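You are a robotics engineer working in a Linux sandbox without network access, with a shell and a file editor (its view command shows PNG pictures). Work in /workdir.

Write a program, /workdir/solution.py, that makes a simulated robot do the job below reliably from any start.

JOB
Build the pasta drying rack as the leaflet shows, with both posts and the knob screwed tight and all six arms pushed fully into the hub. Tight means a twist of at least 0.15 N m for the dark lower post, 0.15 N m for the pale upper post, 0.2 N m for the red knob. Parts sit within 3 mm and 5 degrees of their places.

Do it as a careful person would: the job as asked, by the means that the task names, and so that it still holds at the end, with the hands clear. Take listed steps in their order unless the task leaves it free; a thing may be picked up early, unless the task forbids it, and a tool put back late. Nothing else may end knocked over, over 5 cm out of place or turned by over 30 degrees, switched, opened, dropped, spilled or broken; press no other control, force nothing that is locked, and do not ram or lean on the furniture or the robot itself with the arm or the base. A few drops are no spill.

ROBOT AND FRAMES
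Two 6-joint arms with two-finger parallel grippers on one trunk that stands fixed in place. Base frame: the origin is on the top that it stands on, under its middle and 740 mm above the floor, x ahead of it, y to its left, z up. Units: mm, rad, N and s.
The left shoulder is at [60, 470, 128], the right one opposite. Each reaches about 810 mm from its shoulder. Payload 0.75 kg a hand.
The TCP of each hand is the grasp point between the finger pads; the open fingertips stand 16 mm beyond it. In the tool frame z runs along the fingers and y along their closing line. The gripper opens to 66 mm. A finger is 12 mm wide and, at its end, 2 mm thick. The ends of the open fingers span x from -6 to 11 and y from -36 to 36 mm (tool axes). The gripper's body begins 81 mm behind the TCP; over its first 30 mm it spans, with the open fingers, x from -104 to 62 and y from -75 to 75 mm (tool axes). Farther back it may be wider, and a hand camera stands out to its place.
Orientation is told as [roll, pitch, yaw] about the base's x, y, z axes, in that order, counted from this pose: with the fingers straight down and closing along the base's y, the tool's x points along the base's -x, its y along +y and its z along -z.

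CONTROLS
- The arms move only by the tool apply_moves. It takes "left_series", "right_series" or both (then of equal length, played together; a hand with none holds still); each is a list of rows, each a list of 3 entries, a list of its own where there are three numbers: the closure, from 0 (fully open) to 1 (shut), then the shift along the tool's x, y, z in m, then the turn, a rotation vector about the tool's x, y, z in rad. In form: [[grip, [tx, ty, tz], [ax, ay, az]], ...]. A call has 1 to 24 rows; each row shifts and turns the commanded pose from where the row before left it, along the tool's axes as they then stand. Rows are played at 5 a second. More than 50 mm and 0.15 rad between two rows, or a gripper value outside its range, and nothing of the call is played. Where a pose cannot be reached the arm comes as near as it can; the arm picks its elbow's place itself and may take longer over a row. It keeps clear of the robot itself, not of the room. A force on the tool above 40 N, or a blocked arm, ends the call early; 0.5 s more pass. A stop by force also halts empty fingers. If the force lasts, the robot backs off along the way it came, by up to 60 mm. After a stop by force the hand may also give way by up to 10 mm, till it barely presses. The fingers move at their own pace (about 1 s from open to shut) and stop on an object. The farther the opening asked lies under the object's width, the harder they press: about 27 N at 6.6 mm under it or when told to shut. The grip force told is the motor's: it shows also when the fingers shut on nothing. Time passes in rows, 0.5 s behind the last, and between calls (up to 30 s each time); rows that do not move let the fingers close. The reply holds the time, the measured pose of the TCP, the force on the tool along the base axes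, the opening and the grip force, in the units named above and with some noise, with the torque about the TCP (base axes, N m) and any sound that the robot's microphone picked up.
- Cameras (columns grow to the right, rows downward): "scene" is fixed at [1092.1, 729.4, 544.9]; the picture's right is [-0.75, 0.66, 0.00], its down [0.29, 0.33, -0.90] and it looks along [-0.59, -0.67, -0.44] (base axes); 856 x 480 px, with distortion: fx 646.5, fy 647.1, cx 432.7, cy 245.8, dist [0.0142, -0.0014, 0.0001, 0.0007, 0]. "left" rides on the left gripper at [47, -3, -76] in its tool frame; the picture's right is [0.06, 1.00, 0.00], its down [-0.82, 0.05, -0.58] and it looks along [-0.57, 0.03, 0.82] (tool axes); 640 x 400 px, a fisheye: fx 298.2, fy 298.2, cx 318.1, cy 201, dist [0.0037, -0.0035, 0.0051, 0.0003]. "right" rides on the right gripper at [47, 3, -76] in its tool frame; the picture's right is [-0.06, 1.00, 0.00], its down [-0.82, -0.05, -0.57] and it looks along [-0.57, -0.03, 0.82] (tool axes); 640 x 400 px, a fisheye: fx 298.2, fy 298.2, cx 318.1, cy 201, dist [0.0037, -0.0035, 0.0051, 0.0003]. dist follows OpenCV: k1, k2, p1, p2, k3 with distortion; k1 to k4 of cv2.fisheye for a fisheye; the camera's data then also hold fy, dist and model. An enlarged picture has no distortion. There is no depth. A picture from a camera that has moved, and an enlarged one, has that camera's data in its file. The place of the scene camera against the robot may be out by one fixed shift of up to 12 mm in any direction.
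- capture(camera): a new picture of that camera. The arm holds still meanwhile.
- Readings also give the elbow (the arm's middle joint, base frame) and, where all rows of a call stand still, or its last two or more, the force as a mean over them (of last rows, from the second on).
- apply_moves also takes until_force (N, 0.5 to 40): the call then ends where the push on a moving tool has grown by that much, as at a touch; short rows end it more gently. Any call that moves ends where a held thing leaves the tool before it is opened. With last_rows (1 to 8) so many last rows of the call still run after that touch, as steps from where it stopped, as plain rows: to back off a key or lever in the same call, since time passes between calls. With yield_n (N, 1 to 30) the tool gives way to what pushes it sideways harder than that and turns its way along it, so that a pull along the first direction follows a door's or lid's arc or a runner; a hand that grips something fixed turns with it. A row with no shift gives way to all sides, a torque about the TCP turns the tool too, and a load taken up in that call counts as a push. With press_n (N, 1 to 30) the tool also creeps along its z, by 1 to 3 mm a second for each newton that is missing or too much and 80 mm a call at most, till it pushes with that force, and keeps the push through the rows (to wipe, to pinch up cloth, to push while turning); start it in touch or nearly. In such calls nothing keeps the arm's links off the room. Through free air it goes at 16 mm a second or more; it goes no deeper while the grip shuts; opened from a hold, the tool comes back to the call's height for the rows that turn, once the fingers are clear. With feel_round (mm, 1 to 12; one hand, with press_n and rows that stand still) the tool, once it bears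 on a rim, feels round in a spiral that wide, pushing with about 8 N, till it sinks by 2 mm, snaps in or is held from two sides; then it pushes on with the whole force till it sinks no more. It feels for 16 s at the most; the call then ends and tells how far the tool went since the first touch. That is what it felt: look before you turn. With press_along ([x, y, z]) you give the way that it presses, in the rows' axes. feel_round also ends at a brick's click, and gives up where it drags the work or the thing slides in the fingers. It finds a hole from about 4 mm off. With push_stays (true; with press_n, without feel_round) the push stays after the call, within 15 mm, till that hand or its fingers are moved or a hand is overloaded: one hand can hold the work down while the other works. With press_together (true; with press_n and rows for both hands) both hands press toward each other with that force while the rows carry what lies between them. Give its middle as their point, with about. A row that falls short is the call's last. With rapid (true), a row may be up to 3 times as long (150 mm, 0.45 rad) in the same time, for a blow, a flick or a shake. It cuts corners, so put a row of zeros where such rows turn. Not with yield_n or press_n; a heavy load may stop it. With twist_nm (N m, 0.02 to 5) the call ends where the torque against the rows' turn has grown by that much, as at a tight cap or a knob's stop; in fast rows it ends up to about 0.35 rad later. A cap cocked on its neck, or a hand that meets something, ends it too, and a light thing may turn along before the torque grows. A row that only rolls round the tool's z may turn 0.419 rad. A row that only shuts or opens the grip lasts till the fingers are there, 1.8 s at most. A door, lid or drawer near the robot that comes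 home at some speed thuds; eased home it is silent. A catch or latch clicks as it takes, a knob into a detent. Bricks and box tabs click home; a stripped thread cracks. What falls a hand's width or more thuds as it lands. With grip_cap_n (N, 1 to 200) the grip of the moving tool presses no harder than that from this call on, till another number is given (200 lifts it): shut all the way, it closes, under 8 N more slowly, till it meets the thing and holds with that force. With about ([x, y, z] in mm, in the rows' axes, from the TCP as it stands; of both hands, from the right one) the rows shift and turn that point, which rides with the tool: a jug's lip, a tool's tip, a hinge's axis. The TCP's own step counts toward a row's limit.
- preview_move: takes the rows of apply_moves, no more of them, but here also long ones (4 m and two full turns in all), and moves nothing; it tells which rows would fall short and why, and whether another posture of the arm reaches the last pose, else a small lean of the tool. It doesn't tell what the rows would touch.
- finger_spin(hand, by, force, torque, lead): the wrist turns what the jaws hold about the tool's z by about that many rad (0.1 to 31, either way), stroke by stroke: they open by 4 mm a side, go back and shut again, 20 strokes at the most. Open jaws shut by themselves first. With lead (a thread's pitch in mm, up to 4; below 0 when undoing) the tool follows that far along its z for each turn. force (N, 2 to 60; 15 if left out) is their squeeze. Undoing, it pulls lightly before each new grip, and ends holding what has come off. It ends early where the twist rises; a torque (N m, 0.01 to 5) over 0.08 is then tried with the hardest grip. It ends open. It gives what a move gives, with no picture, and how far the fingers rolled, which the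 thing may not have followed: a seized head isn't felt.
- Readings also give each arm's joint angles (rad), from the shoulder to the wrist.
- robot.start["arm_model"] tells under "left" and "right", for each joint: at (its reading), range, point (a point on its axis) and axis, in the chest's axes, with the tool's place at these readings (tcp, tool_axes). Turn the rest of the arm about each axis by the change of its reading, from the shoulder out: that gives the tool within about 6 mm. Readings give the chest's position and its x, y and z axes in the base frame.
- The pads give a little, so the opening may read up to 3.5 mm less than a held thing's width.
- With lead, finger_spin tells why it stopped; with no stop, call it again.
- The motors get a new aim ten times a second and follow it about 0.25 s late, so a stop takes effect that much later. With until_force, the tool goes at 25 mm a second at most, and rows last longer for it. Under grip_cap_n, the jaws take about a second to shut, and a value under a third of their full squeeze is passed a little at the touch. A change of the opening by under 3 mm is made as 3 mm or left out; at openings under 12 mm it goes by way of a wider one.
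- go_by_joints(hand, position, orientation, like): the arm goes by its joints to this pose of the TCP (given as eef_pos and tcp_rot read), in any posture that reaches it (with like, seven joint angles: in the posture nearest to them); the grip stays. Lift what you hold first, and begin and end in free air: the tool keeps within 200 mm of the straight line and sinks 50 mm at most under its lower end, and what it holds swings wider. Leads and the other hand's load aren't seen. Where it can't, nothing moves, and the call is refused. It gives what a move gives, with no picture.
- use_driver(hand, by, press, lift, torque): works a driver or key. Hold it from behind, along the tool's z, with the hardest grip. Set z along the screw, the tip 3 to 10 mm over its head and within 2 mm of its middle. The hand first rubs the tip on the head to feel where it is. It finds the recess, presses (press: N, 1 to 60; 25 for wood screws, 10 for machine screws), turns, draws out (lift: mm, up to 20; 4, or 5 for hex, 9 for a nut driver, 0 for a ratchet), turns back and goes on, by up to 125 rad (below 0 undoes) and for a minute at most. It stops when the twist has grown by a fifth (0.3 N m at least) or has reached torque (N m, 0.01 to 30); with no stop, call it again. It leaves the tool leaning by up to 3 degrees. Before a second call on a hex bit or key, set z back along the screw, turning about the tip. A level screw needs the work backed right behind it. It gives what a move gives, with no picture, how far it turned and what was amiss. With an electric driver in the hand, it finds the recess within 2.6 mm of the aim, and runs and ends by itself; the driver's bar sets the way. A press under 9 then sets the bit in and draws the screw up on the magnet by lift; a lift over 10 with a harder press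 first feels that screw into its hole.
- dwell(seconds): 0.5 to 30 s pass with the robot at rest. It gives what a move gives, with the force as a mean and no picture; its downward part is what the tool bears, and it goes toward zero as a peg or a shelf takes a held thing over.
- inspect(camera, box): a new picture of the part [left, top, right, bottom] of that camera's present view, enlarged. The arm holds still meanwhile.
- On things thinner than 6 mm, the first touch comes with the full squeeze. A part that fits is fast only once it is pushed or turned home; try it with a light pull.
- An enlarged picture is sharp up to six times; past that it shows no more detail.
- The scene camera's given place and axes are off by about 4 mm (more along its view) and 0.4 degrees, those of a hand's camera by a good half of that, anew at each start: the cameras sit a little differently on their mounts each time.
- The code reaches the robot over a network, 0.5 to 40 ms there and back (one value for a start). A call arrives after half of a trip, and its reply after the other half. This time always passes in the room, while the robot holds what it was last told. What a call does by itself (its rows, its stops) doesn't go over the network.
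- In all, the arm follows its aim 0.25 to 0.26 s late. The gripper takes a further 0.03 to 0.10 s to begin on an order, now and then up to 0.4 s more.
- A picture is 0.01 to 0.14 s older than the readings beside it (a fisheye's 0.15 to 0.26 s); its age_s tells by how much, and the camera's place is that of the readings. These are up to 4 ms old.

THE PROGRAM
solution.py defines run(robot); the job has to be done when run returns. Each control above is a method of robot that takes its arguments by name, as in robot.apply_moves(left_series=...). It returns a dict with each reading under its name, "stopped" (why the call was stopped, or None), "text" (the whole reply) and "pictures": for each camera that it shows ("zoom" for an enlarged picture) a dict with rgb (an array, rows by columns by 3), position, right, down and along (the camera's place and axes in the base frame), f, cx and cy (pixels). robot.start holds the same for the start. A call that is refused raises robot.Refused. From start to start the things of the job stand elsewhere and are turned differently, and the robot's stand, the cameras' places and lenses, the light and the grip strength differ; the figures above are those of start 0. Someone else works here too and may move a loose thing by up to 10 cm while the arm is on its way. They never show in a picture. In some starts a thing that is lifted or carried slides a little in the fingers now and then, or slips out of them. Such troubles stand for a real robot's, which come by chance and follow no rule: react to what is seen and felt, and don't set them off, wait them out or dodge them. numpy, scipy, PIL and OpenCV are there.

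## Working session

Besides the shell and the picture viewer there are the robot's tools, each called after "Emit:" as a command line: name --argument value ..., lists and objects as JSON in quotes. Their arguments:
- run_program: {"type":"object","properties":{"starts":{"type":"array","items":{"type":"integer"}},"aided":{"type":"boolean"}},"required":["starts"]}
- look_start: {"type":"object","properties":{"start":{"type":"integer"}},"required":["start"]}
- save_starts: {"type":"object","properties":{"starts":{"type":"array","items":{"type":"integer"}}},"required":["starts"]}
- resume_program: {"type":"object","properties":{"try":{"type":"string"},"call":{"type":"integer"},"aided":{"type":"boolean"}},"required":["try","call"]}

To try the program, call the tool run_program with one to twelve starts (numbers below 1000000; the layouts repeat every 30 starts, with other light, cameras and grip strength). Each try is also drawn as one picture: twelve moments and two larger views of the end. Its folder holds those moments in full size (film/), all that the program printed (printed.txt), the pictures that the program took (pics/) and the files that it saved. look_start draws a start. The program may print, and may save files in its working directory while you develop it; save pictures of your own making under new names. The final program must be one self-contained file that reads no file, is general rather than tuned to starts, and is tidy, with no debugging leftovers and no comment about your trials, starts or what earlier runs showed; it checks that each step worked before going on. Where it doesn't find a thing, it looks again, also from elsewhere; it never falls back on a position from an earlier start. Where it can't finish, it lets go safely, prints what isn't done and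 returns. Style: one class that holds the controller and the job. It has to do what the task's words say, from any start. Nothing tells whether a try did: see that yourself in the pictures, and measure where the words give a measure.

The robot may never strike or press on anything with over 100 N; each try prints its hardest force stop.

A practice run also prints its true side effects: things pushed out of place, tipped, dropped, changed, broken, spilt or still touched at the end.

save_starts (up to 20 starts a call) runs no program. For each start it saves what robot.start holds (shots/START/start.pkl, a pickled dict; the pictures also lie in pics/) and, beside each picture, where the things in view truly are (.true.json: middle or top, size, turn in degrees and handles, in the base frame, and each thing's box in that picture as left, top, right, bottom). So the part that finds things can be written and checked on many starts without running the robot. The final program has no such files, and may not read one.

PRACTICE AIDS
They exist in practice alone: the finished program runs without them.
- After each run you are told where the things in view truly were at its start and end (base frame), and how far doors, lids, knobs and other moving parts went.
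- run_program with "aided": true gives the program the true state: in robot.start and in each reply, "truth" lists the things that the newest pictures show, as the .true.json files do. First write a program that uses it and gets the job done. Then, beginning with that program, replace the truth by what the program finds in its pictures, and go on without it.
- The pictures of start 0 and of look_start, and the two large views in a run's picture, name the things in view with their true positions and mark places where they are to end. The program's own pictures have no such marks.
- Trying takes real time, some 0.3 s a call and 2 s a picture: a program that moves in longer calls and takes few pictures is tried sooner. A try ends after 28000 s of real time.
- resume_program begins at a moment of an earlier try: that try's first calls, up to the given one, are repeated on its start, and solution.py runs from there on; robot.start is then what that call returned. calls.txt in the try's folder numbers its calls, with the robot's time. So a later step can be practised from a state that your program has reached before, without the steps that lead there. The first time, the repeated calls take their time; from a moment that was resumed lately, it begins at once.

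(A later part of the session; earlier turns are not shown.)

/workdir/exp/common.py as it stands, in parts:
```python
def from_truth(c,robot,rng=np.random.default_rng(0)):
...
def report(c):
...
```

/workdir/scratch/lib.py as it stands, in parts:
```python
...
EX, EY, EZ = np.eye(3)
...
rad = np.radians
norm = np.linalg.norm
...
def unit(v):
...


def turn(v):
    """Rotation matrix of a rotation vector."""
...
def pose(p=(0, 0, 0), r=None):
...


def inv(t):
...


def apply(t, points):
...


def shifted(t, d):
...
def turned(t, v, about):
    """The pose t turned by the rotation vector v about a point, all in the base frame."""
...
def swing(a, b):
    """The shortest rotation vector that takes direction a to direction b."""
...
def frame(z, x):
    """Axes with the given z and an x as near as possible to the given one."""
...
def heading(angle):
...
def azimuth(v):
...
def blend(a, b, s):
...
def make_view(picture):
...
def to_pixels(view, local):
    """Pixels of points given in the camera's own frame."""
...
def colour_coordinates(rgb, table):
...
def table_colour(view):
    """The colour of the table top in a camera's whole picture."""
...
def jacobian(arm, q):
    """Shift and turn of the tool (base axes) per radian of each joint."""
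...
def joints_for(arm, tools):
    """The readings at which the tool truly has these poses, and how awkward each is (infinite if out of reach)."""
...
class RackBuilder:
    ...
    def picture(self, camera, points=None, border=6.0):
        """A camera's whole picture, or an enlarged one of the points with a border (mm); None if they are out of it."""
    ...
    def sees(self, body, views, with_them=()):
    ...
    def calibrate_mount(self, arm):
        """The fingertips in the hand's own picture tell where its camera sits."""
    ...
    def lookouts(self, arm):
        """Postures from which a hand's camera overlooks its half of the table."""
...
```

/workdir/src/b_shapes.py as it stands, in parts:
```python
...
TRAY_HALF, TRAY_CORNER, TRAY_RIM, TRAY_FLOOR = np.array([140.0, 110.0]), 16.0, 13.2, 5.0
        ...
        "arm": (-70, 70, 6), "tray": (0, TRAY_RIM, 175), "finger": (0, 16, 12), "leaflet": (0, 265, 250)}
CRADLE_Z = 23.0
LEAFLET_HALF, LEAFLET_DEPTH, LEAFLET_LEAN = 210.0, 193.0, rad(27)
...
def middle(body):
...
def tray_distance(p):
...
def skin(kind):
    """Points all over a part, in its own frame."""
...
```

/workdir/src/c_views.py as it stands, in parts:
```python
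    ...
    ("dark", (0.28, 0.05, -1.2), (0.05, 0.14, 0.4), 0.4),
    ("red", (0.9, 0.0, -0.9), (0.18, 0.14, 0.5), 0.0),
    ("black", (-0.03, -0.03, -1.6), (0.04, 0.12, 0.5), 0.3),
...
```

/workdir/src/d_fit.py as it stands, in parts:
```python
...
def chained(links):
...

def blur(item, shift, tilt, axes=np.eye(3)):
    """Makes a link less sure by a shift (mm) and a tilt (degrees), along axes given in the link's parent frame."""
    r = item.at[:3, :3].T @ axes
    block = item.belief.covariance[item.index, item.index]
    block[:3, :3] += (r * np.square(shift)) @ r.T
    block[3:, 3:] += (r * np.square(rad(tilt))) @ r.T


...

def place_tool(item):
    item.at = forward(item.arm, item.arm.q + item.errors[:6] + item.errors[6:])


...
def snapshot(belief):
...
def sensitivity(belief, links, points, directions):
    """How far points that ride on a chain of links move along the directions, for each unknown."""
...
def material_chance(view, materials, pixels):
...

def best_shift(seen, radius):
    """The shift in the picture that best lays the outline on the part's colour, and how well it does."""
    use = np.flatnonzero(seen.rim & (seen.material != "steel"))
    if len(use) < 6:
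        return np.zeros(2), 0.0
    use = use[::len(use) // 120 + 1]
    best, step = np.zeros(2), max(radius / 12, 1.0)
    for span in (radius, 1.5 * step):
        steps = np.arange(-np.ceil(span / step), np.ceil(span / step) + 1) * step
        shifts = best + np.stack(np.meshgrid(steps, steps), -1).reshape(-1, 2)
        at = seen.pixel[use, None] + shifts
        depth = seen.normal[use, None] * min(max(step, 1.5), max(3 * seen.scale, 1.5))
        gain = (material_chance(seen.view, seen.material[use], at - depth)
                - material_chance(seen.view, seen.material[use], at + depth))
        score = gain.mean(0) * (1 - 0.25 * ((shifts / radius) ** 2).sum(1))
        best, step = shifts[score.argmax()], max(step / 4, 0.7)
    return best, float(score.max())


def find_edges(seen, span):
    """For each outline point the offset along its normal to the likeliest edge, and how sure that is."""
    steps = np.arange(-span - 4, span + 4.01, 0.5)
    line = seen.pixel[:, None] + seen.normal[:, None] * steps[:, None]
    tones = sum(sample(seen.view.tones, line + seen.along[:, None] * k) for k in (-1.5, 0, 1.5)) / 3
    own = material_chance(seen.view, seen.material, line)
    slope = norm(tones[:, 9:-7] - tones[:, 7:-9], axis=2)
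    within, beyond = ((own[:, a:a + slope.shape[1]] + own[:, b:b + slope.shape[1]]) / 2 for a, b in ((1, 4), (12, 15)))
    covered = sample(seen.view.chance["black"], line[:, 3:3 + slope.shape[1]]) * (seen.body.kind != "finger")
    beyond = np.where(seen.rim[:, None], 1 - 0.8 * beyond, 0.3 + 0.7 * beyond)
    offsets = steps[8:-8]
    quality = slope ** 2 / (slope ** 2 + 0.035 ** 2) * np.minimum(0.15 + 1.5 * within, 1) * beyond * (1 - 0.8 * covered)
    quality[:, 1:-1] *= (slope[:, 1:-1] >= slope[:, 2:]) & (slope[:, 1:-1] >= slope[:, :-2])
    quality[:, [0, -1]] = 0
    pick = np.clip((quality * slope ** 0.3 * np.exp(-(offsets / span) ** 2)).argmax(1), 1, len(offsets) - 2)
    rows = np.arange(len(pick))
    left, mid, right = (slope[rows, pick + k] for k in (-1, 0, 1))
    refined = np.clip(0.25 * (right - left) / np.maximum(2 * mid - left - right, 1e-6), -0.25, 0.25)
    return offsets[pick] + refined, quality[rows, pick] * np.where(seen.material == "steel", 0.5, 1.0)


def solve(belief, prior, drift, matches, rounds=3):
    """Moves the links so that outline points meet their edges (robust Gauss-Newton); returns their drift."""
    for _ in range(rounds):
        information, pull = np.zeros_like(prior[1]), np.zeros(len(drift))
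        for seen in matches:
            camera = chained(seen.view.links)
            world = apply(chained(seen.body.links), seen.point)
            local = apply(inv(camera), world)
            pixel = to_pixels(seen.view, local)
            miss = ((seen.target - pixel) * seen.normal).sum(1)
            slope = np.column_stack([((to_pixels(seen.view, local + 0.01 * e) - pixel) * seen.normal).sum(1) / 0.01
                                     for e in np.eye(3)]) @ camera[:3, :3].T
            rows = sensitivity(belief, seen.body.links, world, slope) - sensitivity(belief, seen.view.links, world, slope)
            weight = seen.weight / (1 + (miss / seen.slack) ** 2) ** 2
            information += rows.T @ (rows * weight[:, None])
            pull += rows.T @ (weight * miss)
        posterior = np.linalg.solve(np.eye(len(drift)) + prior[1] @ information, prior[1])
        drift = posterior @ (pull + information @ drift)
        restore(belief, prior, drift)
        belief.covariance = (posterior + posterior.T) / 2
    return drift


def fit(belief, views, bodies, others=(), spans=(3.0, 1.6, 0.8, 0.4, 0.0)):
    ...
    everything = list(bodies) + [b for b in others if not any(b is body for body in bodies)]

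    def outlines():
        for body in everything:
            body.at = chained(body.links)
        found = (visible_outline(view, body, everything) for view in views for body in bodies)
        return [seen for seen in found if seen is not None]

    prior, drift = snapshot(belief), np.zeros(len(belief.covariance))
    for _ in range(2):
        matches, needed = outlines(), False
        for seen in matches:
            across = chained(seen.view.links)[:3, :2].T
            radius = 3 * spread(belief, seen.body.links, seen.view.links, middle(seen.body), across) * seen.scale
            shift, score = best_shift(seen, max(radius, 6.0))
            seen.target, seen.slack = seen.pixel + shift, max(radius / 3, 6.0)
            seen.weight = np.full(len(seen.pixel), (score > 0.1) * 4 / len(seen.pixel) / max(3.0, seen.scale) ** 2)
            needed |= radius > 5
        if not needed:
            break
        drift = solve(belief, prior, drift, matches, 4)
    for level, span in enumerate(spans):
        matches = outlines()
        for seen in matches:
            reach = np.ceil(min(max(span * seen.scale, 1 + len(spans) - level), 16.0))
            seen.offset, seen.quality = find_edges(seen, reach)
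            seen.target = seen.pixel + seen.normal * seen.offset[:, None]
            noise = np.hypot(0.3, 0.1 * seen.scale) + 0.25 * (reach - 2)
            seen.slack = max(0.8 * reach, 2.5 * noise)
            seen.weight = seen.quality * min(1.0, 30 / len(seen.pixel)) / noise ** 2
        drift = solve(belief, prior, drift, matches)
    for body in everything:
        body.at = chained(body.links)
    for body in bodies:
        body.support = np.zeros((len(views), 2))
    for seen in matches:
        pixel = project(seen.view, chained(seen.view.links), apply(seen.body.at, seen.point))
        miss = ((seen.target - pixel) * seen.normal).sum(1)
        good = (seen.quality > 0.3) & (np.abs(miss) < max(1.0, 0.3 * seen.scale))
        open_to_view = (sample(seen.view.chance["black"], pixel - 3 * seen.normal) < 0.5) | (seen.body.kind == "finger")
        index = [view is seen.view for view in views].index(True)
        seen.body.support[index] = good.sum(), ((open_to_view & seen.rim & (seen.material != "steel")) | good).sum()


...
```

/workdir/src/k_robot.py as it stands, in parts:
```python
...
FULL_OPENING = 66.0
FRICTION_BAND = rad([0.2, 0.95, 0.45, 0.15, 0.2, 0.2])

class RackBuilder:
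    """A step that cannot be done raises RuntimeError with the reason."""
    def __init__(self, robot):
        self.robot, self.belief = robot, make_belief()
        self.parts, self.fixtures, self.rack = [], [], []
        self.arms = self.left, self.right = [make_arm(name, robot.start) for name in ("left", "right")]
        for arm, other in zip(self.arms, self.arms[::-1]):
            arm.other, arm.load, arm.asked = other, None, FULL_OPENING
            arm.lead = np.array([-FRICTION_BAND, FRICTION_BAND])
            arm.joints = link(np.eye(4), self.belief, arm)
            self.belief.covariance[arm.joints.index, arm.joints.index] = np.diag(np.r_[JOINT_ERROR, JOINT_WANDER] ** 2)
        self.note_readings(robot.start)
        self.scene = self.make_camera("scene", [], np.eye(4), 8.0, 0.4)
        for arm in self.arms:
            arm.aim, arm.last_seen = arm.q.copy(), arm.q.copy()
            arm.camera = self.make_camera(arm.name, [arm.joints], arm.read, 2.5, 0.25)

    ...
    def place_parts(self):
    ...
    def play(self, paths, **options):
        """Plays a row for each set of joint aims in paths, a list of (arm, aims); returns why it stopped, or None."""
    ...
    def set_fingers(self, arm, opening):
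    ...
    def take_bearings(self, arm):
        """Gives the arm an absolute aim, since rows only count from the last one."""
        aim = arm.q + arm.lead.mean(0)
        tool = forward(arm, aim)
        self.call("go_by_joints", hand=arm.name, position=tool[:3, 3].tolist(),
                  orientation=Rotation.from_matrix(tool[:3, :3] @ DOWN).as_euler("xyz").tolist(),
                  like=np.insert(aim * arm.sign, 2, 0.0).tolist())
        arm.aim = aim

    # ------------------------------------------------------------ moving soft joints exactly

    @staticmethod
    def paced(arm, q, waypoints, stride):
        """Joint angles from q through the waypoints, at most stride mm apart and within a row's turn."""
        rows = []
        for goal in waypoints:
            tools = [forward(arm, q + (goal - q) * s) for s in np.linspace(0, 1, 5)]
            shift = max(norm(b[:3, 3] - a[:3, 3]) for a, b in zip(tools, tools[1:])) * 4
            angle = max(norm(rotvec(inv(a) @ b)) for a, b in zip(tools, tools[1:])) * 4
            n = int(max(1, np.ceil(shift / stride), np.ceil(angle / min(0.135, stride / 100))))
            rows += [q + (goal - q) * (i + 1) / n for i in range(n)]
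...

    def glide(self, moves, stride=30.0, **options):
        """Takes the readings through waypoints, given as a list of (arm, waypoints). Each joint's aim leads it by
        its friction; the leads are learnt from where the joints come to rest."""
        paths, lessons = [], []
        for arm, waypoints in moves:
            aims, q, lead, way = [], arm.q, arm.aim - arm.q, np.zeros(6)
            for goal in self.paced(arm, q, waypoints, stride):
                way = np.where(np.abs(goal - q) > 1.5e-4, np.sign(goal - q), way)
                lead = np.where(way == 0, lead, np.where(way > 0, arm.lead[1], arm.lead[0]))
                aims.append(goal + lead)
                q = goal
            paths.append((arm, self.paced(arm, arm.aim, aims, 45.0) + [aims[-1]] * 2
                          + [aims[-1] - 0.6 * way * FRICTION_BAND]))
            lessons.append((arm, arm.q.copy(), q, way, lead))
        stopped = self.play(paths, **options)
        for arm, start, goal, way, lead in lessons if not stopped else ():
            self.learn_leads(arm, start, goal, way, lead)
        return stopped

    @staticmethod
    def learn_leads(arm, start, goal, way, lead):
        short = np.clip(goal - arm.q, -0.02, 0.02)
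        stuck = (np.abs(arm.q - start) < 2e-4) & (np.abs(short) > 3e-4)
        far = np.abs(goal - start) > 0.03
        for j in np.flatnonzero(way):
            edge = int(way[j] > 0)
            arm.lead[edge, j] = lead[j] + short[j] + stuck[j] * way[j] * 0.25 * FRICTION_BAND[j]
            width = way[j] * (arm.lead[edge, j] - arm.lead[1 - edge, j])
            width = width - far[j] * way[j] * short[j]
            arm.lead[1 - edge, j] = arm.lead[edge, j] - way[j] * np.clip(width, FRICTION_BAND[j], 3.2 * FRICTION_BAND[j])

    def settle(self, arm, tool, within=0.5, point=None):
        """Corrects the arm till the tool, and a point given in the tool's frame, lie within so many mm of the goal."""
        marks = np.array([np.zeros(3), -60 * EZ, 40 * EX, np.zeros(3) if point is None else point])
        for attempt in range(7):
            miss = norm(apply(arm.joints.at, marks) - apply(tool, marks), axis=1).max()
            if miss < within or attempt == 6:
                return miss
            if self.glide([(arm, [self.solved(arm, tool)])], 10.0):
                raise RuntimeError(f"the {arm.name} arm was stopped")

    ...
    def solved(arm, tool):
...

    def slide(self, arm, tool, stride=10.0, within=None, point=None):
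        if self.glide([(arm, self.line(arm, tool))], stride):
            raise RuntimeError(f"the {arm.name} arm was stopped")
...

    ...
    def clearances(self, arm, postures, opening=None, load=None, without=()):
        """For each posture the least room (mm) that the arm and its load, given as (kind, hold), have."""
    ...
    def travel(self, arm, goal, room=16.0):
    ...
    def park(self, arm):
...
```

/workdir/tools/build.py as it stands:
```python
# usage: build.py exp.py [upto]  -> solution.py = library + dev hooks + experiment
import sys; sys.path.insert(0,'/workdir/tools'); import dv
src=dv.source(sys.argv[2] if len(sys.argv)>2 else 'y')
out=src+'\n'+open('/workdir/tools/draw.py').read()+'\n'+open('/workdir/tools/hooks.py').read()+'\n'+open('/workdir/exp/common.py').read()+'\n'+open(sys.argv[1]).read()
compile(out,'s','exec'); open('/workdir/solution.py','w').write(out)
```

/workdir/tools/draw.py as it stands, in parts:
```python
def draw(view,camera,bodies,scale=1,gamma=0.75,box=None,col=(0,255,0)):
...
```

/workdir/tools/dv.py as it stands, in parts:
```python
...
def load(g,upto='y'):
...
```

View /workdir/scratch/a.jpg

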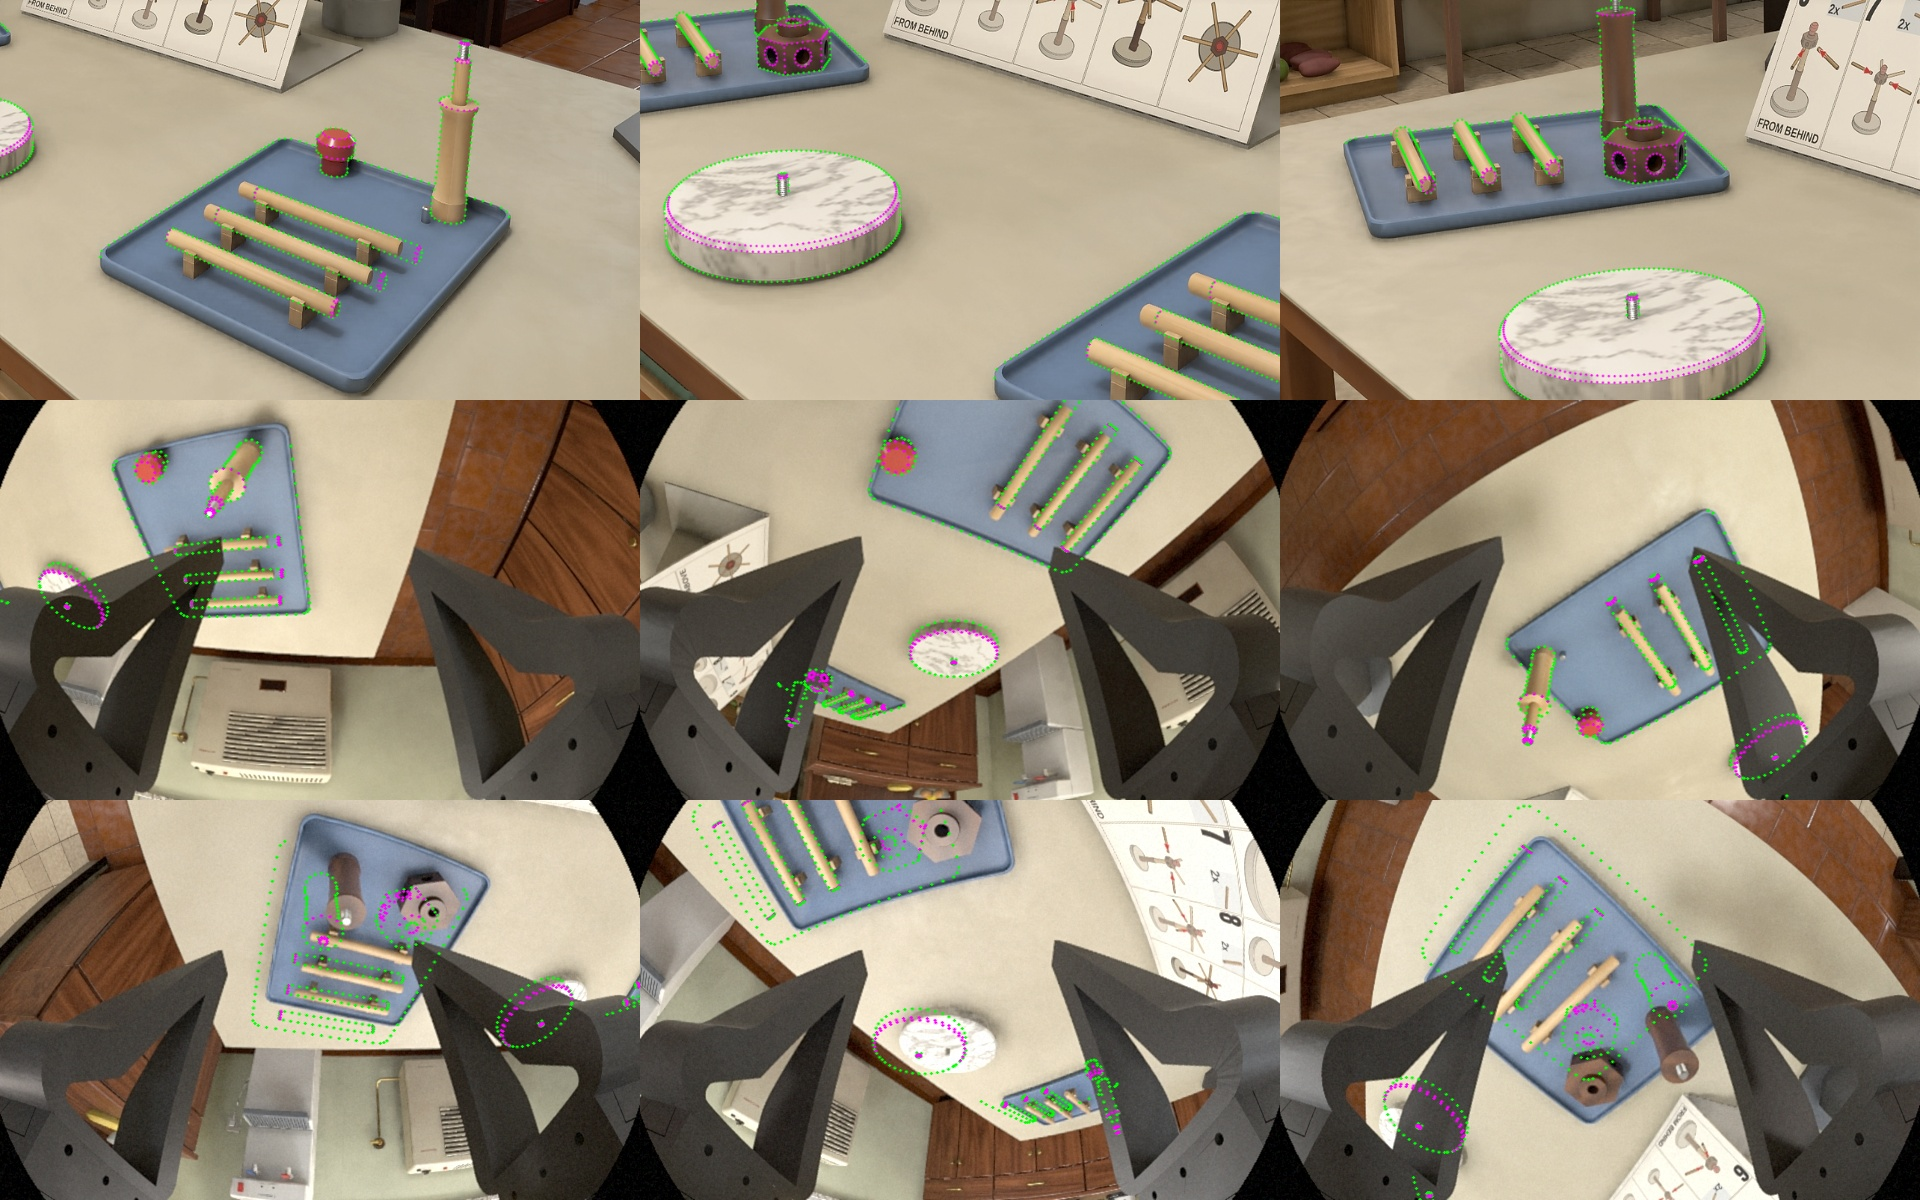

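```bash
cd /workdir; python3 - <<'E'
p='/workdir/src/d_fit.py'; s=open(p).read()
a=s.index('def best_shift'); b=s.index('def find_edges')
s=s[:a]+'''def pixel_rows(belief, seen, normal):
    """The outline's pixels as the belief now has them, and how far each unknown moves them along the normals."""
    camera = chained(seen.view.links)
    world = apply(chained(seen.body.links), seen.point)
    local = apply(inv(camera), world)
    pixel = to_pixels(seen.view, local)
    slope = np.column_stack([((to_pixels(seen.view, local + 0.01 * e) - pixel) * normal).sum(1) / 0.01
                             for e in np.eye(3)]) @ camera[:3, :3].T
    return pixel, sensitivity(belief, seen.body.links, world, slope) - sensitivity(belief, seen.view.links, world, slope)


def thinned(seen, count):
    """At most about count points of an outline's rim, with the rarer directions favoured."""
    use = np.flatnonzero(seen.rim & (seen.material != "steel"))
    if len(use) > count:
        crowd = (np.abs(seen.normal[use] @ seen.normal[use].T) > 0.9).sum(1) ** -0.5
        use = use[np.unique(np.searchsorted(np.cumsum(crowd), (np.arange(count) + 0.5) / count * crowd.sum()))]
    return Record(view=seen.view, body=seen.body, scale=seen.scale, point=seen.point[use], normal=seen.normal[use],
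                  material=seen.material[use])


def search(belief, group):
    """Tries many states of the belief, along the few directions in which it leaves the outlines of one view most in
    doubt, for the one that best lays them on their colours. Returns that as rough matches, and how good it is."""
    group = [seen for seen in (thinned(seen, max(24, 110 // len(group))) for seen in group) if len(seen.point) >= 6]
    if not group:
        return [], 0.0
    parts = [[pixel_rows(belief, seen, axis) for axis in np.eye(2)] for seen in group]
    pixel = np.vstack([across[0] for across, _ in parts])
    rows = np.vstack([np.stack([across[1], down[1]], 1) for across, down in parts]).reshape(2 * len(pixel), -1)
    sizes, modes = np.linalg.eigh(rows @ belief.covariance @ rows.T)
    modes = (modes[:, -5:] * np.sqrt(np.maximum(sizes[-5:], 0))).T.reshape(5, -1, 2)
    doubt = np.sqrt((modes ** 2).sum((0, 2)).mean())
    if doubt < 1.5:
        return [], 0.0
    normal, material = (np.concatenate([getattr(seen, name) for seen in group]) for name in ("normal", "material"))
    thickness = np.concatenate([np.full(len(seen.point), THICKNESS[seen.body.kind] * seen.scale) for seen in group])
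    chance = np.random.default_rng(0)
    tried = np.zeros((1, 5))
    for width, count in ((1.4, int(np.clip(12 * doubt ** 2, 200, 2500))), (0.4, 400), (0.15, 250), (0.05, 150)):
        tried = np.vstack([tried, tried[np.arange(count) % len(tried)] + chance.normal(0, width, (count, 5))])
        at = pixel[:, None] + np.tensordot(tried, modes, 1).swapaxes(0, 1)
        depth = (normal * np.clip(np.minimum(0.5 * width * doubt, thickness), 1.5, None)[:, None])[:, None]
        gain = material_chance(group[0].view, material, at - depth) - material_chance(group[0].view, material, at + depth)
        score = gain.mean(0) - 0.003 * (tried ** 2).sum(1)
        tried = tried[np.argsort(-score)[:max(2, int(12 * width))]]
    targets = np.split(pixel + np.tensordot(tried[0], modes, 1), np.cumsum([len(seen.point) for seen in group])[:-1])
    matches = []
    for seen, target in zip(group, targets):
        noise = np.hypot(1.5, 0.12 * doubt)
        matches += [Record(view=seen.view, body=seen.body, point=seen.point, target=target, slack=4 * doubt + 6,
                           normal=np.tile(axis, (len(target), 1)), weight=np.full(len(target), 2 / len(pixel) / noise ** 2))
                    for axis in np.eye(2)]
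    return (matches if score.max() > 0.1 else []), float(score.max())


'''+s[b:]
a=s.index('            camera = chained(seen.view.links)\n            world'); b=s.index('            weight = seen.weight / (1')
s=s[:a]+'''            pixel, rows = pixel_rows(belief, seen, seen.normal)
            miss = ((seen.target - pixel) * seen.normal).sum(1)
'''+s[b:]
a=s.index('    for _ in range(2):\n        matches, needed'); b=s.index('    for level, span in enumerate')
s=s[:a]+'''    for together in (True, False, False) if len(bodies) > 1 else (False, False):
        found = outlines()
        groups = [[seen for seen in found if seen.view is view] for view in views] if together else [[s] for s in found]
        matches = [match for group in groups if group for match in search(belief, group)[0]]
        if matches:
            drift = solve(belief, prior, drift, matches)
            belief.covariance = 0.85 * belief.covariance + 0.15 * prior[1] if not together else belief.covariance
'''+s[b:]
s=s.replace("            belief.covariance = 0.85 * belief.covariance + 0.15 * prior[1] if not together else belief.covariance\n","")
s=s.replace('''        matches = [match for group in groups if group for match in search(belief, group)[0]]
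        if matches:
            drift = solve(belief, prior, drift, matches)
''','''        fresh = [match for group in groups if group for match in search(belief, group)[0]]
        rough = [old for old in rough if not any(m.view is old.view and m.body is old.body for m in fresh)] + fresh
        if fresh:
            drift = solve(belief, prior, drift, rough)
            if together and len(views) == 1:
                belief.covariance += own_doubts(belief, prior[1], bodies)
''').replace("prior, drift = snapshot(belief), np.zeros(len(belief.covariance))","prior, drift, rough = snapshot(belief), np.zeros(len(belief.covariance)), []")
s=s.replace('''            if together and len(views) == 1:
                belief.covariance += own_doubts(belief, prior[1], bodies)
''','''        for item in (body.links[-1] for body in bodies if together and body.links[-1].belief is belief):
            belief.covariance[item.index, item.index] += prior[1][item.index, item.index]
''')
open(p,'w').write(s)
p='/workdir/src/b_shapes.py'; s=open(p).read()
s=s.replace("CRADLE_Z = 23.0","THICKNESS = {\"foot\": 15, \"dark\": 8, \"pale\": 6, \"knob\": 8, \"hub\": 8, \"arm\": 4, \"tray\": 15, \"finger\": 3, \"leaflet\": 5}\nCRADLE_Z = 23.0")
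open(p,'w').write(s)
E
cat > scratch/r2.py <<'E'
import sys; sys.path.insert(0,'tools'); import dv; dv.load(globals()); import pickle
L=[l for l in pickle.load(open('runs/007_start7/log.pkl','rb')) if l['call']=='capture']; st=pickle.load(open('shots/7/start.pkl','rb'))
for i,pts in ((4,[(440,95),(415,95),(430,130),(345,80),(345,110)]),(5,[(300,8),(280,45),(320,40),(305,30)]),(6,[(325,280),(385,230),(400,275)]),(0,[(150,65)]),(1,[(258,55)])):
    v=make_view(list(L[i]['pics'].values())[0]); tab=table_colour(v)
    for x,y in pts: print(i,x,y,v.rgb[y-1:y+2,x-1:x+2].mean((0,1)),np.array(colour_coordinates(v.rgb[y-1:y+2,x-1:x+2].mean((0,1)),tab)))
E
python3 scratch/r2.py; python3 scratch/r1.py
```

```text
4 440 95 [141.22 124.78 116.11] [ 0.05 -0.09 -0.43]
4 415 95 [170.   143.78 132.78] [ 0.09 -0.09 -0.28]
4 430 130 [145.67 133.56 136.11] [ 0.01 -0.18 -0.36]
4 345 80 [63.56 47.33 43.67] [ 0.2  -0.09 -1.31]
4 345 110 [135.78 129.44 124.56] [-0.03 -0.13 -0.41]
5 300 8 [124.22 104.    93.89] [ 0.1  -0.07 -0.63]
5 280 45 [182.33 153.56 138.89] [ 0.09 -0.07 -0.25]
5 320 40 [157.   135.89 127.22] [ 0.07 -0.1  -0.37]
5 305 30 [11.11  9.56 12.  ] [ 0.04 -0.33 -2.67]
6 325 280 [56.56 36.89 25.11] [ 0.33  0.17 -1.52]
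6 385 230 [62.44 45.78 41.78] [ 0.22 -0.09 -1.31]
6 400 275 [144.89 137.56 126.67] [-0.02 -0.09 -0.33]
0 150 65 [204.89  70.78  56.  ] [ 0.93 -0.   -0.71]
1 258 55 [189.44  65.11  51.  ] [ 0.93  0.01 -0.68]
scene 12 2.5 [('arm', [60, 108])]
left 7 0.3 []
left 9 0.9 [('hub', [12, 12]), ('tray', [7, 20])]
left 6 0.3 []
left 5 0.2 []
right 6 0.7 [('hub', [22, 42])]
right 9 0.8 [('hub', [11, 36])]
right 7 0.3 []
right 5 0.5 [('hub', [11, 32])]
left off [-0.11  0.25 -0.65  0.3  -1.43 -0.57] wan [ 0.01  0.    0.03  0.02 -0.02 -0.01] sd [0.15 0.24 0.28 0.14 0.17 0.19] mount [ 48.21  -2.76 -76.46]
right off [ 1.34  0.13 -0.18 -4.14 -1.78  1.27] wan [-0.02  0.03 -0.04 -0.16  0.05  0.02] sd [0.15 0.24 0.28 0.14 0.17 0.2 ] mount [ 49.75   2.96 -76.24]
```

```bash
cd /workdir; sed -i 's/^    ("red", (0.9, 0.0, -0.9)/    ("dark", (0.11, -0.08, -0.5), (0.04, 0.05, 0.3), 0.4),\n&/' src/c_views.py; cat >> scratch/r1.py <<'E'
for b,t in zip(c.parts,[t for t in tb if t.kind!='tray']): print(b.kind,(b.at[:3,3]-t.at[:3,3]).round(1),end=' ')
E
sed -i 's/^    for v in V: ims.append.*/&\n    if name=="scene": cv2.imwrite("scratch\/b.jpg",np.hstack([draw(V[0],chained(v.links),things,2)[300:800,400:1200],cv2.resize(np.dstack([V[0].chance[k] for k in ("blue","pale","dark")])*255,None,fx=2,fy=2)[300:800,400:1200]]))/' scratch/r1.py; python3 scratch/r1.py
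```

```text
scene 12 2.6 [('arm', [63, 108])]
left 7 0.3 []
left 10 0.9 [('dark', [0, 5]), ('tray', [7, 20])]
left 6 0.4 []
left 5 0.3 []
right 7 0.4 []
right 10 0.5 []
right 7 0.4 []
right 6 0.3 []
left off [-0.11  0.25 -0.65  0.33 -1.45 -0.55] wan [ 0.01  0.    0.04  0.02 -0.02 -0.01] sd [0.15 0.24 0.28 0.14 0.17 0.19] mount [ 48.22  -2.74 -76.46]
right off [ 1.38  0.15 -0.15 -4.11 -1.77  1.34] wan [-0.    0.01 -0.05 -0.13  0.04  0.01] sd [0.15 0.24 0.28 0.14 0.17 0.19] mount [ 49.92   3.08 -76.16]
foot [ 7.7 -1.1 -0.2] hub [ 5.9 -3.4 -0.1] arm [8.3 0.7 0.2] arm [ 6.3 -2.7 -0. ] arm [8.2 1.1 0.4] arm [ 7.2 -3.6  0. ] arm [8.9 1.5 0.6] arm [ 7.1 -3.7  0.3] dark [ 6.  -3.1  0.3] pale [ 7.5  0.9 -0. ] knob [ 6.8  0.2 -0.1] [ WARN:0@3.554] global loadsave.cpp:1063 imwrite_ Unsupported depth image for selected encoder is fallbacked to CV_8U.
```

View /workdir/scratch/b.jpg

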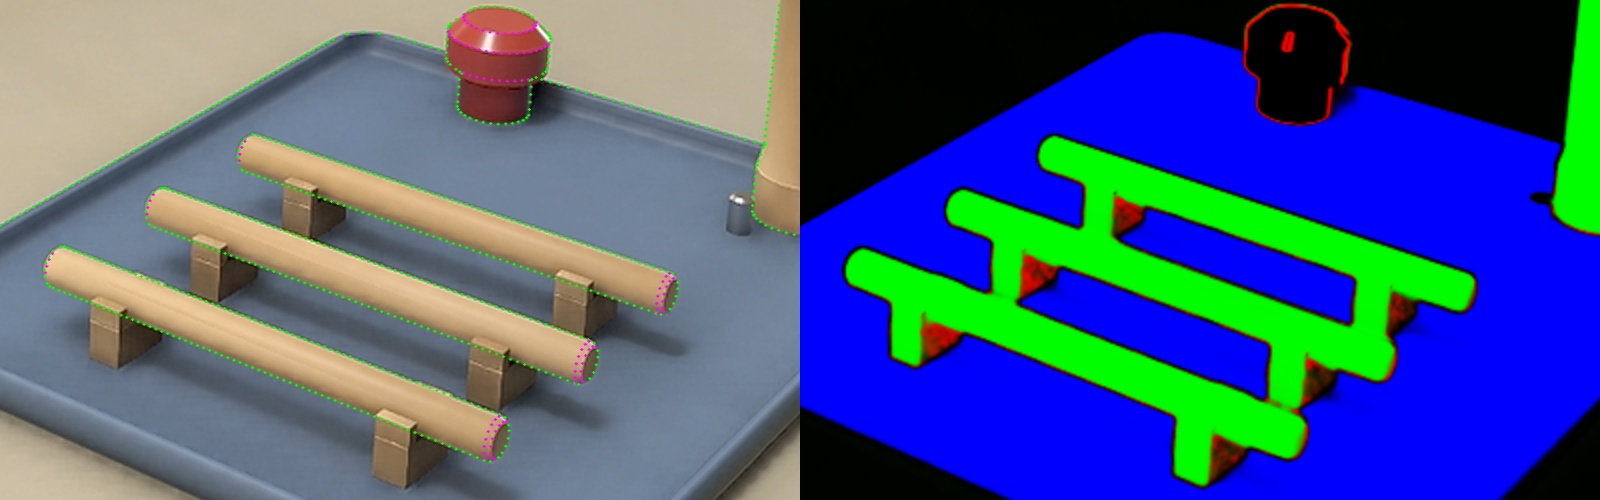

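```bash
cd /workdir; python3 - <<'E'
p='/workdir/src/d_fit.py'; s=open(p).read()
a=s.index('def blur('); b=s.index('def place_tool')
s=s[:a]+'''def blur(item, shift, tilt, axes=np.eye(3), about=None):
    """Makes a link less sure by a shift (mm) and a tilt (degrees); axes and about are in the link's parent frame."""
    r = item.at[:3, :3].T @ axes
    lever = np.zeros(3) if about is None else -apply(inv(item.at), about)
    turns = r * rad(tilt)
    factor = np.block([[r * shift, np.cross(turns.T, lever).T], [np.zeros((3, 3)), turns]])
    item.belief.covariance[item.index, item.index] += factor @ factor.T


def reset(item, at):
    """Gives a link a new pose, and drops all that was known of it."""
    item.at = at.copy()
    item.belief.covariance[item.index] = 0
    item.belief.covariance[:, item.index] = 0


'''+s[b:]
s=s.replace("max(1.0, 0.3 * seen.scale))","max(1.3, 0.4 * seen.scale))")
open(p,'w').write(s)
p='/workdir/src/k_robot.py'; s=open(p).read()
s=s.replace("FRICTION_BAND = rad([0.2, 0.95, 0.45, 0.15, 0.2, 0.2])","FRICTION_BAND, SAG = rad([0.1, 0.95, 0.35, 0.1, 0.22, 0.1]), rad([0, -1.0, -0.2, 0, -0.1, 0])")
s=s.replace("arm.lead = np.array([-FRICTION_BAND, FRICTION_BAND])","arm.lead = SAG.copy()")
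s=s.replace("aim = arm.q + arm.lead.mean(0)","aim = arm.q + arm.lead")
a=s.index('    def glide('); b=s.index('    @staticmethod\n    def solved')
s=s[:a]+'''    def glide(self, moves, stride=30.0, **options):
        """Takes the readings through waypoints, given as a list of (arm, waypoints). Each joint's aim leads it by its
        friction, and by an offset that is learnt from where the joints come to rest."""
        paths, lessons = [], []
        for arm, waypoints in moves:
            aims, q, way = [], arm.q, np.zeros(6)
            for goal in self.paced(arm, q, waypoints, stride):
                way = np.where(np.abs(goal - q) > 2e-4, np.sign(goal - q), way)
                aims.append(goal + arm.lead + way * FRICTION_BAND)
                q = goal
            paths.append((arm, self.paced(arm, arm.aim, aims, 45.0) + [aims[-1]] * 2
                          + [aims[-1] - 0.7 * way * FRICTION_BAND]))
            lessons.append((arm, q, np.abs(way) * np.where(np.abs(q - arm.q) > 0.05, 0.6, 0.45)))
        stopped = self.play(paths, **options)
        for arm, goal, gain in lessons if not stopped else ():
            arm.lead = arm.lead + gain * np.clip(goal - arm.q, -0.02, 0.02)
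        return stopped

    def settle(self, arm, tool, within=0.9, point=(0, 0, 0)):
        """Corrects the arm till a point of the tool lies within so many mm of its goal, with the tool about true.
        As each joint that moves adds some scatter, only those that matter are moved."""
        marks = point + np.array([np.zeros(3), -50 * EZ, 30 * EX])
        goal = self.solved(arm, tool)
        for attempt in range(8):
            misses = apply(tool, marks) - apply(arm.joints.at, marks)
            miss = max(norm(misses[0]), 1.4 * norm(misses[1:] - misses[0], axis=1).max())
            if miss < within or attempt == 7:
                return miss
            slope = jacobian(arm, arm.q)
            slope[:3] += np.cross(slope[3:].T, arm.joints.at[:3, :3] @ point).T
            slope[3:] *= 70
            wanted, best = slope @ (goal - arm.q), None
            for chosen in (np.flatnonzero([mask >> j & 1 for j in range(6)]) for mask in range(1, 64)):
                step = np.zeros(6)
                step[chosen] = np.linalg.lstsq(slope[:, chosen], wanted, rcond=None)[0]
                cost = norm(slope @ step - wanted) ** 2 + 0.04 * len(chosen) + (norm(arm.q + step - goal) / 0.02) ** 2
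                best = (cost, step) if best is None or cost < best[0] else best
            if self.glide([(arm, [arm.q + best[1]])], 10.0):
                raise RuntimeError(f"the {arm.name} arm was stopped")

'''+s[b:]
s=s.replace("def slide(self, arm, tool, stride=10.0, within=None, point=None):","def slide(self, arm, tool, stride=10.0, within=None, point=(0, 0, 0)):")
open(p,'w').write(s)
E
cat > src/f_grasps.py <<'E'

# ---------------------------------------------------------------- ways of holding the parts

# Where a part is gripped: height on its axis, width there, angles between the hand and that axis (degrees), and how far
# toward the fingertips the axis may pass (mm).
SLANTS = (25, 35, 45, 55, 65)
GRIPS = {
    "foot": [(33.5, 8, (20, 30, 40, 50), (11,))],
    "dark": [(96, 32, (0,), (0,)), (60, 29, SLANTS[1:], (0, 6))],
    "pale": [(110, 12, (0,), (0,)), (55, 24, SLANTS[1:], (0, 6, 10))],
    "knob": [(22, 34, (0,), (0,)), (23, 34, SLANTS + (120, 135, 150), (0, 5, 9))],
    "hub": [(33.5, 30, (0, 15, 25, 35, 45, 55), (11,)), (13, 60, (125, 140, 155), (3,))],
    "arm": [(along, 12, (60, 70, 80) if along > 0 else (100, 110, 120), (1, 6, 11)) for along in (-14, 14)],
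}
PAD_X = 3.0


def grasps(body, coaxial):
    """Tool poses in the part's frame, with their widths and costs."""
    up = body.at[2, :3]
    first = azimuth(up) if abs(up[2]) < 0.9 and body.kind != "hub" else 0.0
    found = []
    for height, width, angles, depths in GRIPS[body.kind]:
        for angle in (a for a in angles if coaxial is None or (a == 0) == coaxial):
            for around in rad(np.arange(30, 390, 60) if width == 60 else np.arange(0, 360, 15)) + first:
                z = -np.cos(rad(angle)) * EZ - np.sin(rad(angle)) * heading(around)
                for y in (heading(around + np.pi / 2), heading(around - np.pi / 2))[:2 if angle else 1]:
                    axes = np.column_stack([np.cross(y, z), y, z])
                    if z @ up < -0.42 and abs(y @ up) < 0.3:
                        found += [(pose(EZ * height - axes @ [PAD_X * (angle > 0), 0, depth], axes), width,
                                   0.06 * (depth - depths[0]) + 4 * abs(y @ up) + 1.5 * (1 + z @ up)) for depth in depths]
    return found


def backed(tools, length):
    """The poses drawn back along the fingers."""
    return tools @ pose(-EZ * length)


def lifted(tools, height):
    return pose(EZ * height) @ tools


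def spun(at, count=24):
    """A pose turned about its own z in even steps."""
    return np.array([at @ pose(r=turn(EZ * 2 * np.pi * k / count)) for k in range(count)])
E
cat > src/n_handle.py <<'E'

    # ------------------------------------------------------------ taking and setting down

    def plan_grasp(self, arm, body, coaxial, goals, goal_costs=0.0, without=()):
        """The easiest free grasp of a part that also brings it to one of the goal poses, or None."""
        options = grasps(body, coaxial)
        if not options:
            return None
        poses, widths, costs = (np.array(column) for column in zip(*options))
        tools = body.at @ poses
        costs = costs + np.max([joints_for(arm, t)[1] for t in (tools, backed(tools, 45), lifted(tools, 25))], axis=0)
        usable = np.flatnonzero(np.isfinite(costs))
        if not len(usable):
            return None
        ends = goals[None] @ poses[usable, None]
        later = np.maximum(joints_for(arm, ends)[1], joints_for(arm, lifted(ends, 15))[1]) + goal_costs
        total = costs[usable] + later.min(1)
        for i in np.argsort(total)[:min(150, np.isfinite(total).sum())]:
            g = usable[i]
            way = joints_for(arm, np.array([backed(tools[g], length) for length in (0, 15, 30, 45)]))[0]
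            opening = next((gap for gap in np.minimum(widths[g] + np.array([24, 14]), FULL_OPENING)
                            if self.clearances(arm, way, gap).min() > 1.4), None)
            if opening and self.free_goal(arm, ends[i], later[i], widths[g] + 14, [body, *without], 4) is not None:
                return Record(arm=arm, pose=poses[g], width=widths[g], opening=opening, cost=total[i])
        return None

    def free_goal(self, arm, tools, costs, opening, without, most=40):
        """The index of the cheapest of the tool poses at which the hand is clear and can draw back, or None."""
        for i in np.argsort(costs)[:min(most, np.isfinite(costs).sum())]:
            way = joints_for(arm, np.array([tools[i], backed(tools[i], 20)]))[0]
            if self.clearances(arm, way, opening, without=without).min() > 2.0:
                return i
        return None

    def near_view(self, arm, *bodies):
        return self.picture(arm.camera, np.vstack([apply(b.at, skin(b.kind)) for b in bodies]), 14.0)

    def far_view(self, *bodies):
        return self.picture(self.scene, np.vstack([apply(b.at, skin(b.kind)) for b in bodies]), 14.0)

    def unsettle(self, body, shift, turn_by):
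        """Allows for a loose part having been shifted and turned on what it rests on."""
        lying = abs(body.at[2, 2]) < 0.9
        blur(body.links[-1], (shift, shift, 0.1), (0.1, 0.1, turn_by * (lying or body.kind == "hub")), about=middle(body))

    def pick(self, body, grasp):
        """Takes a part and lifts it; tells whether it is held."""
        arm = grasp.arm
        arm.asked = grasp.opening
        self.travel(arm, self.solved(arm, backed(body.at @ grasp.pose, 45)))
        for gap, doubt in ((14, 4.0), (0, 1.0)):
            self.unsettle(body, doubt, doubt)
            if not self.sees(body, [self.near_view(arm, body)]):
                self.unsettle(body, 5.0, 3.0)
                if not self.sees(body, [self.picture(arm.camera), self.far_view(body)]):
                    self.slide(arm, backed(arm.joints.at, 45 - 2 * gap))
                    return False
            self.slide(arm, backed(body.at @ grasp.pose, gap), 8.0, 1.2)
        self.set_fingers(arm, 0.0)
        if not grasp.width - 5 < arm.opening < grasp.width + 3:
            self.set_fingers(arm, grasp.opening)
            self.slide(arm, backed(arm.joints.at, 45))
            return False
        self.attach(arm, body)
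        return True

    def attach(self, arm, body):
        """The closing fingers centre a part between them and turn its axis parallel to the pads."""
        hold, own = inv(arm.joints.at) @ body.at, body.links[-1]
        axis = hold[:3, 2]
        pinched = hold[:3, 3] - axis * (hold[:3, 3] @ axis)
        hold = shifted(turned(hold, swing(axis, unit(axis * [1, 0, 1])), pinched), -EY * pinched[1])
        reset(own, hold)
        blur(own, (1.2, 0.4, 1.2), (1.0, 2.0, 1.0), about=np.zeros(3))
        body.links, arm.load = [arm.joints, own], body
        self.place_parts()

    def holds(self, arm):
        return arm.load is not None and arm.opening > 5.0

    def release(self, arm, opening, parent=None):
        """Opens the fingers; the part stays where it is, on its own or as a part of the parent."""
        body, own = arm.load, arm.load.links[-1]
        reset(own, body.at if parent is None else inv(parent.at) @ body.at)
        body.links, arm.load = [own] if parent is None else [*parent.links, own], None
        self.set_fingers(arm, opening)

    def look_at_load(self, arm, with_them=()):
        """Measures how a part sits in the fingers, in which it may have slid."""
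        body = arm.load
        for shift, tilt in ((0.7, 1.0), (5.0, 8.0)):
            blur(body.links[-1], (shift, 0.1, shift), (0.2 * tilt, tilt, 0.2 * tilt), about=np.zeros(3))
            if self.sees(body, [self.near_view(arm, body), self.far_view(body)], with_them):
                return True
        return False

    def floor_under(self, point):
        return max([TRAY_FLOOR for b in self.fixtures if b.kind == "tray" and tray_distance(apply(inv(b.at), point)) < 0],
                   default=0.0)

    def put_down(self, arm, goals, goal_costs):
        """Sets the load down at the handiest of the goal poses; tells whether it got there."""
        body, width = arm.load, arm.opening
        if not self.look_at_load(arm):
            return False
        tools = goals @ inv(body.links[-1].at)
        costs = np.maximum(joints_for(arm, tools)[1], joints_for(arm, lifted(tools, 15))[1]) + goal_costs
        best = self.free_goal(arm, tools, costs, width + 14, [body])
        if best is None:
            raise RuntimeError(f"there is no free place for the {NAMES[body.kind]}")
        self.travel(arm, self.solved(arm, lifted(tools[best], 15)))
        if not self.look_at_load(arm):
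            return False
        tool = goals[best] @ inv(body.links[-1].at)
        self.slide(arm, lifted(tool, 4), 5.0, 1.2)
        self.lower(arm, lifted(tool, -2.5))
        self.release(arm, width + 18)
        reset(body.links[-1], goals[best])
        self.unsettle(body, 3.0, 4.0)
        self.slide(arm, backed(arm.joints.at, 45), 8.0)
        return True

    def lower(self, arm, tool, stride=2.5):
        """Slides toward a pose that may lie a little beyond a touch, without learning from where that ends."""
        lead = arm.lead
        self.slide(arm, tool, stride)
        arm.lead = lead
E
python3 - <<'E'
p='/workdir/src/b_shapes.py'; s=open(p).read()
s=s.replace("CRADLE_Z = 23.0","NAMES = {\"foot\": \"foot\", \"dark\": \"lower post\", \"pale\": \"upper post\", \"hub\": \"hub\", \"knob\": \"knob\", \"arm\": \"wooden arm\"}\nCRADLE_Z = 23.0")
open(p,'w').write(s)
E
cat > tools/hooks.py <<'E'
import time,traceback,pickle,os
np.set_printoptions(precision=2,suppress=True,linewidth=220)
LOG=[]; TXT=open('log.txt','w'); BASE=[0]; KEEP_PICS=False; OVERLAY=False
def say(*a):
    print('[%d]'%(len(LOG)+BASE[0]),*[('%.2f'%x if isinstance(x,float) else x) for x in a],file=TXT); TXT.flush()
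_call=RackBuilder.call
def call(self,name,**kw):
    r=_call(self,name,**kw)
    d={k:v for k,v in r.items() if k not in('pictures',)}; d['call']=name; d['kw']=kw; d['n']=len(LOG)+1+BASE[0]
    d['aim']=[a.aim.copy() for a in self.arms]; d['q']=[a.q.copy() for a in self.arms]; d['lead']=[a.lead.copy() for a in self.arms]
    if KEEP_PICS: d['pics']=r.get('pictures')
    LOG.append(d); self.reply={k:v for k,v in r.items() if k!='pictures'}
    if r.get('stopped'): say('  STOP',r['stopped'])
    for k in r:
        if 'sound' in k or 'hear' in k: say('  SOUND',k,r[k])
    return r
RackBuilder.call=call
_look=RackBuilder.look
def look(self,bodies,views):
    views=[v for v in views if v is not None]; before=[b.at.copy() for b in bodies]; tools=[a.joints.at.copy() for a in self.arms]
    t=time.time(); r=_look(self,bodies,views); n=len(LOG)+BASE[0]
    say('  look %.1fs'%(time.time()-t),' '.join('%s%s%s'%(b.kind,'+' if any(b is x for x in r) else '-',getattr(b,'support',np.zeros(0)).astype(int).tolist())+('%s'%(b.at[:3,3]-p[:3,3]).round(1) if len(bodies)<4 else '') for b,p in zip(bodies,before)).replace(', ','/') if len(bodies)<6 else '%d of %d'%(len(r),len(bodies)),'tool',*['%.1f'%norm(a.joints.at[:3,3]-p[:3,3]) for a,p in zip(self.arms,tools)])
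    if OVERLAY and views:
        ims=[draw(v,chained(v.links),[b for b in bodies]) for v in views]; ims=[cv2.resize(i,(int(i.shape[1]*560/i.shape[0]),560)) for i in ims]
        cv2.imwrite('look_%04d.jpg'%n,np.hstack(ims),[1,85])
    return r
RackBuilder.look=look
def checkpoint(c,name):
    r=c.robot; c.robot=None; n=len(LOG)+BASE[0]; pickle.dump((n,c.__dict__),open('state_%s.pkl'%name,'wb')); c.robot=r; say('CHECKPOINT',name,n)
def resumed(robot,path):
    c=RackBuilder.__new__(RackBuilder); BASE[0],d=pickle.load(open(path,'rb')); c.__dict__.update(d); c.robot=robot; return c
def truth(c,cam='scene'):
    T=c.call('capture',camera=cam).get('truth',[]); T=T['things'] if isinstance(T,dict) else T
    return T
def tell(c,*words):
    say('truth',[(t['name'],t['centre'],t['yaw'],t['tilt']) for t in truth(c) if any(w in t['name'] for w in words)])
def run(robot):
    t=time.time()
    try: main(robot)
    except Exception: say(traceback.format_exc()); print(traceback.format_exc()[-300:])
    say('real',time.time()-t); pickle.dump(LOG,open('log.pkl','wb'))
E
cat >> exp/common.py <<'E'
def get(c,kind): return [b for b in c.parts if b.kind==kind][0]
def prelude(robot):
    c=RackBuilder(robot); T=from_truth(c,robot)
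    for a in c.arms: c.take_bearings(a); c.calibrate_mount(a); c.park(a)
    things=c.parts+[b for b in c.fixtures if b.kind=='tray']
    V=[c.picture(c.scene,np.array([[x,y,z] for x in(330,690) for y in ys for z in (0,60)],float)) for ys in ((130,450),(-130,130),(-450,-130))]
    c.look(things,V)
    for a in c.arms:
        for q in c.lookouts(a): c.travel(a,q); c.look(things,[c.picture(a.camera)])
        c.park(a)
    report(c); return c
E
cat > exp/e7.py <<'E'
OVERLAY=True
def main(robot):
    c=prelude(robot); checkpoint(c,'cal')
    a=c.right; foot=get(c,'foot'); goal=pose([392,-152,0])
    g=c.plan_grasp(a,foot,None,spun(goal)); say(g.cost,g.opening,(foot.at@g.pose)[:3,2])
    say(c.pick(foot,g),a.opening,a.squeeze); checkpoint(c,'footheld')
    tools=spun(goal)@inv(foot.links[-1].at); k=joints_for(a,tools)[1].argmin(); t0=a.joints.at.copy(); t1=tools[k]; t1[2,3]=t0[2,3]
    for s in (0.1,0.4,0.7,1):
        t=blend(t0,t1,s); c.lower(a,t,12); say(s,a.joints.at[:3,3]-t[:3,3],a.force,a.opening); tell(c,'foot')
    c.release(a,30); reset(foot.links[0],pose(np.r_[foot.at[:2,3],0])); c.unsettle(foot,4,0); c.slide(a,backed(a.joints.at,45)); c.look([foot],[c.near_view(a,foot),c.far_view(foot)])
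    checkpoint(c,'footdone')
    dark=get(c,'dark'); g=c.plan_grasp(a,dark,True,spun(lifted(foot.at,24))); say(g.cost,g.opening)
    say(c.pick(dark,g),a.opening); c.slide(a,lifted(a.joints.at,30),5); say(a.force); say(c.look_at_load(a),dark.links[-1].at); tell(c,'dark')
    tools=spun(lifted(foot.at,24+13+8))@inv(dark.links[-1].at); q,cost=joints_for(a,tools); k=np.where(np.isfinite(cost),np.abs(q[:,5]+2.6),9).argmin()
    c.travel(a,q[k]); say(c.look_at_load(a,[foot]),dark.links[-1].at); tell(c,'dark','foot'); checkpoint(c,'hover')
E
python3 tools/build.py exp/e7.py
```

```text
(no output)
```

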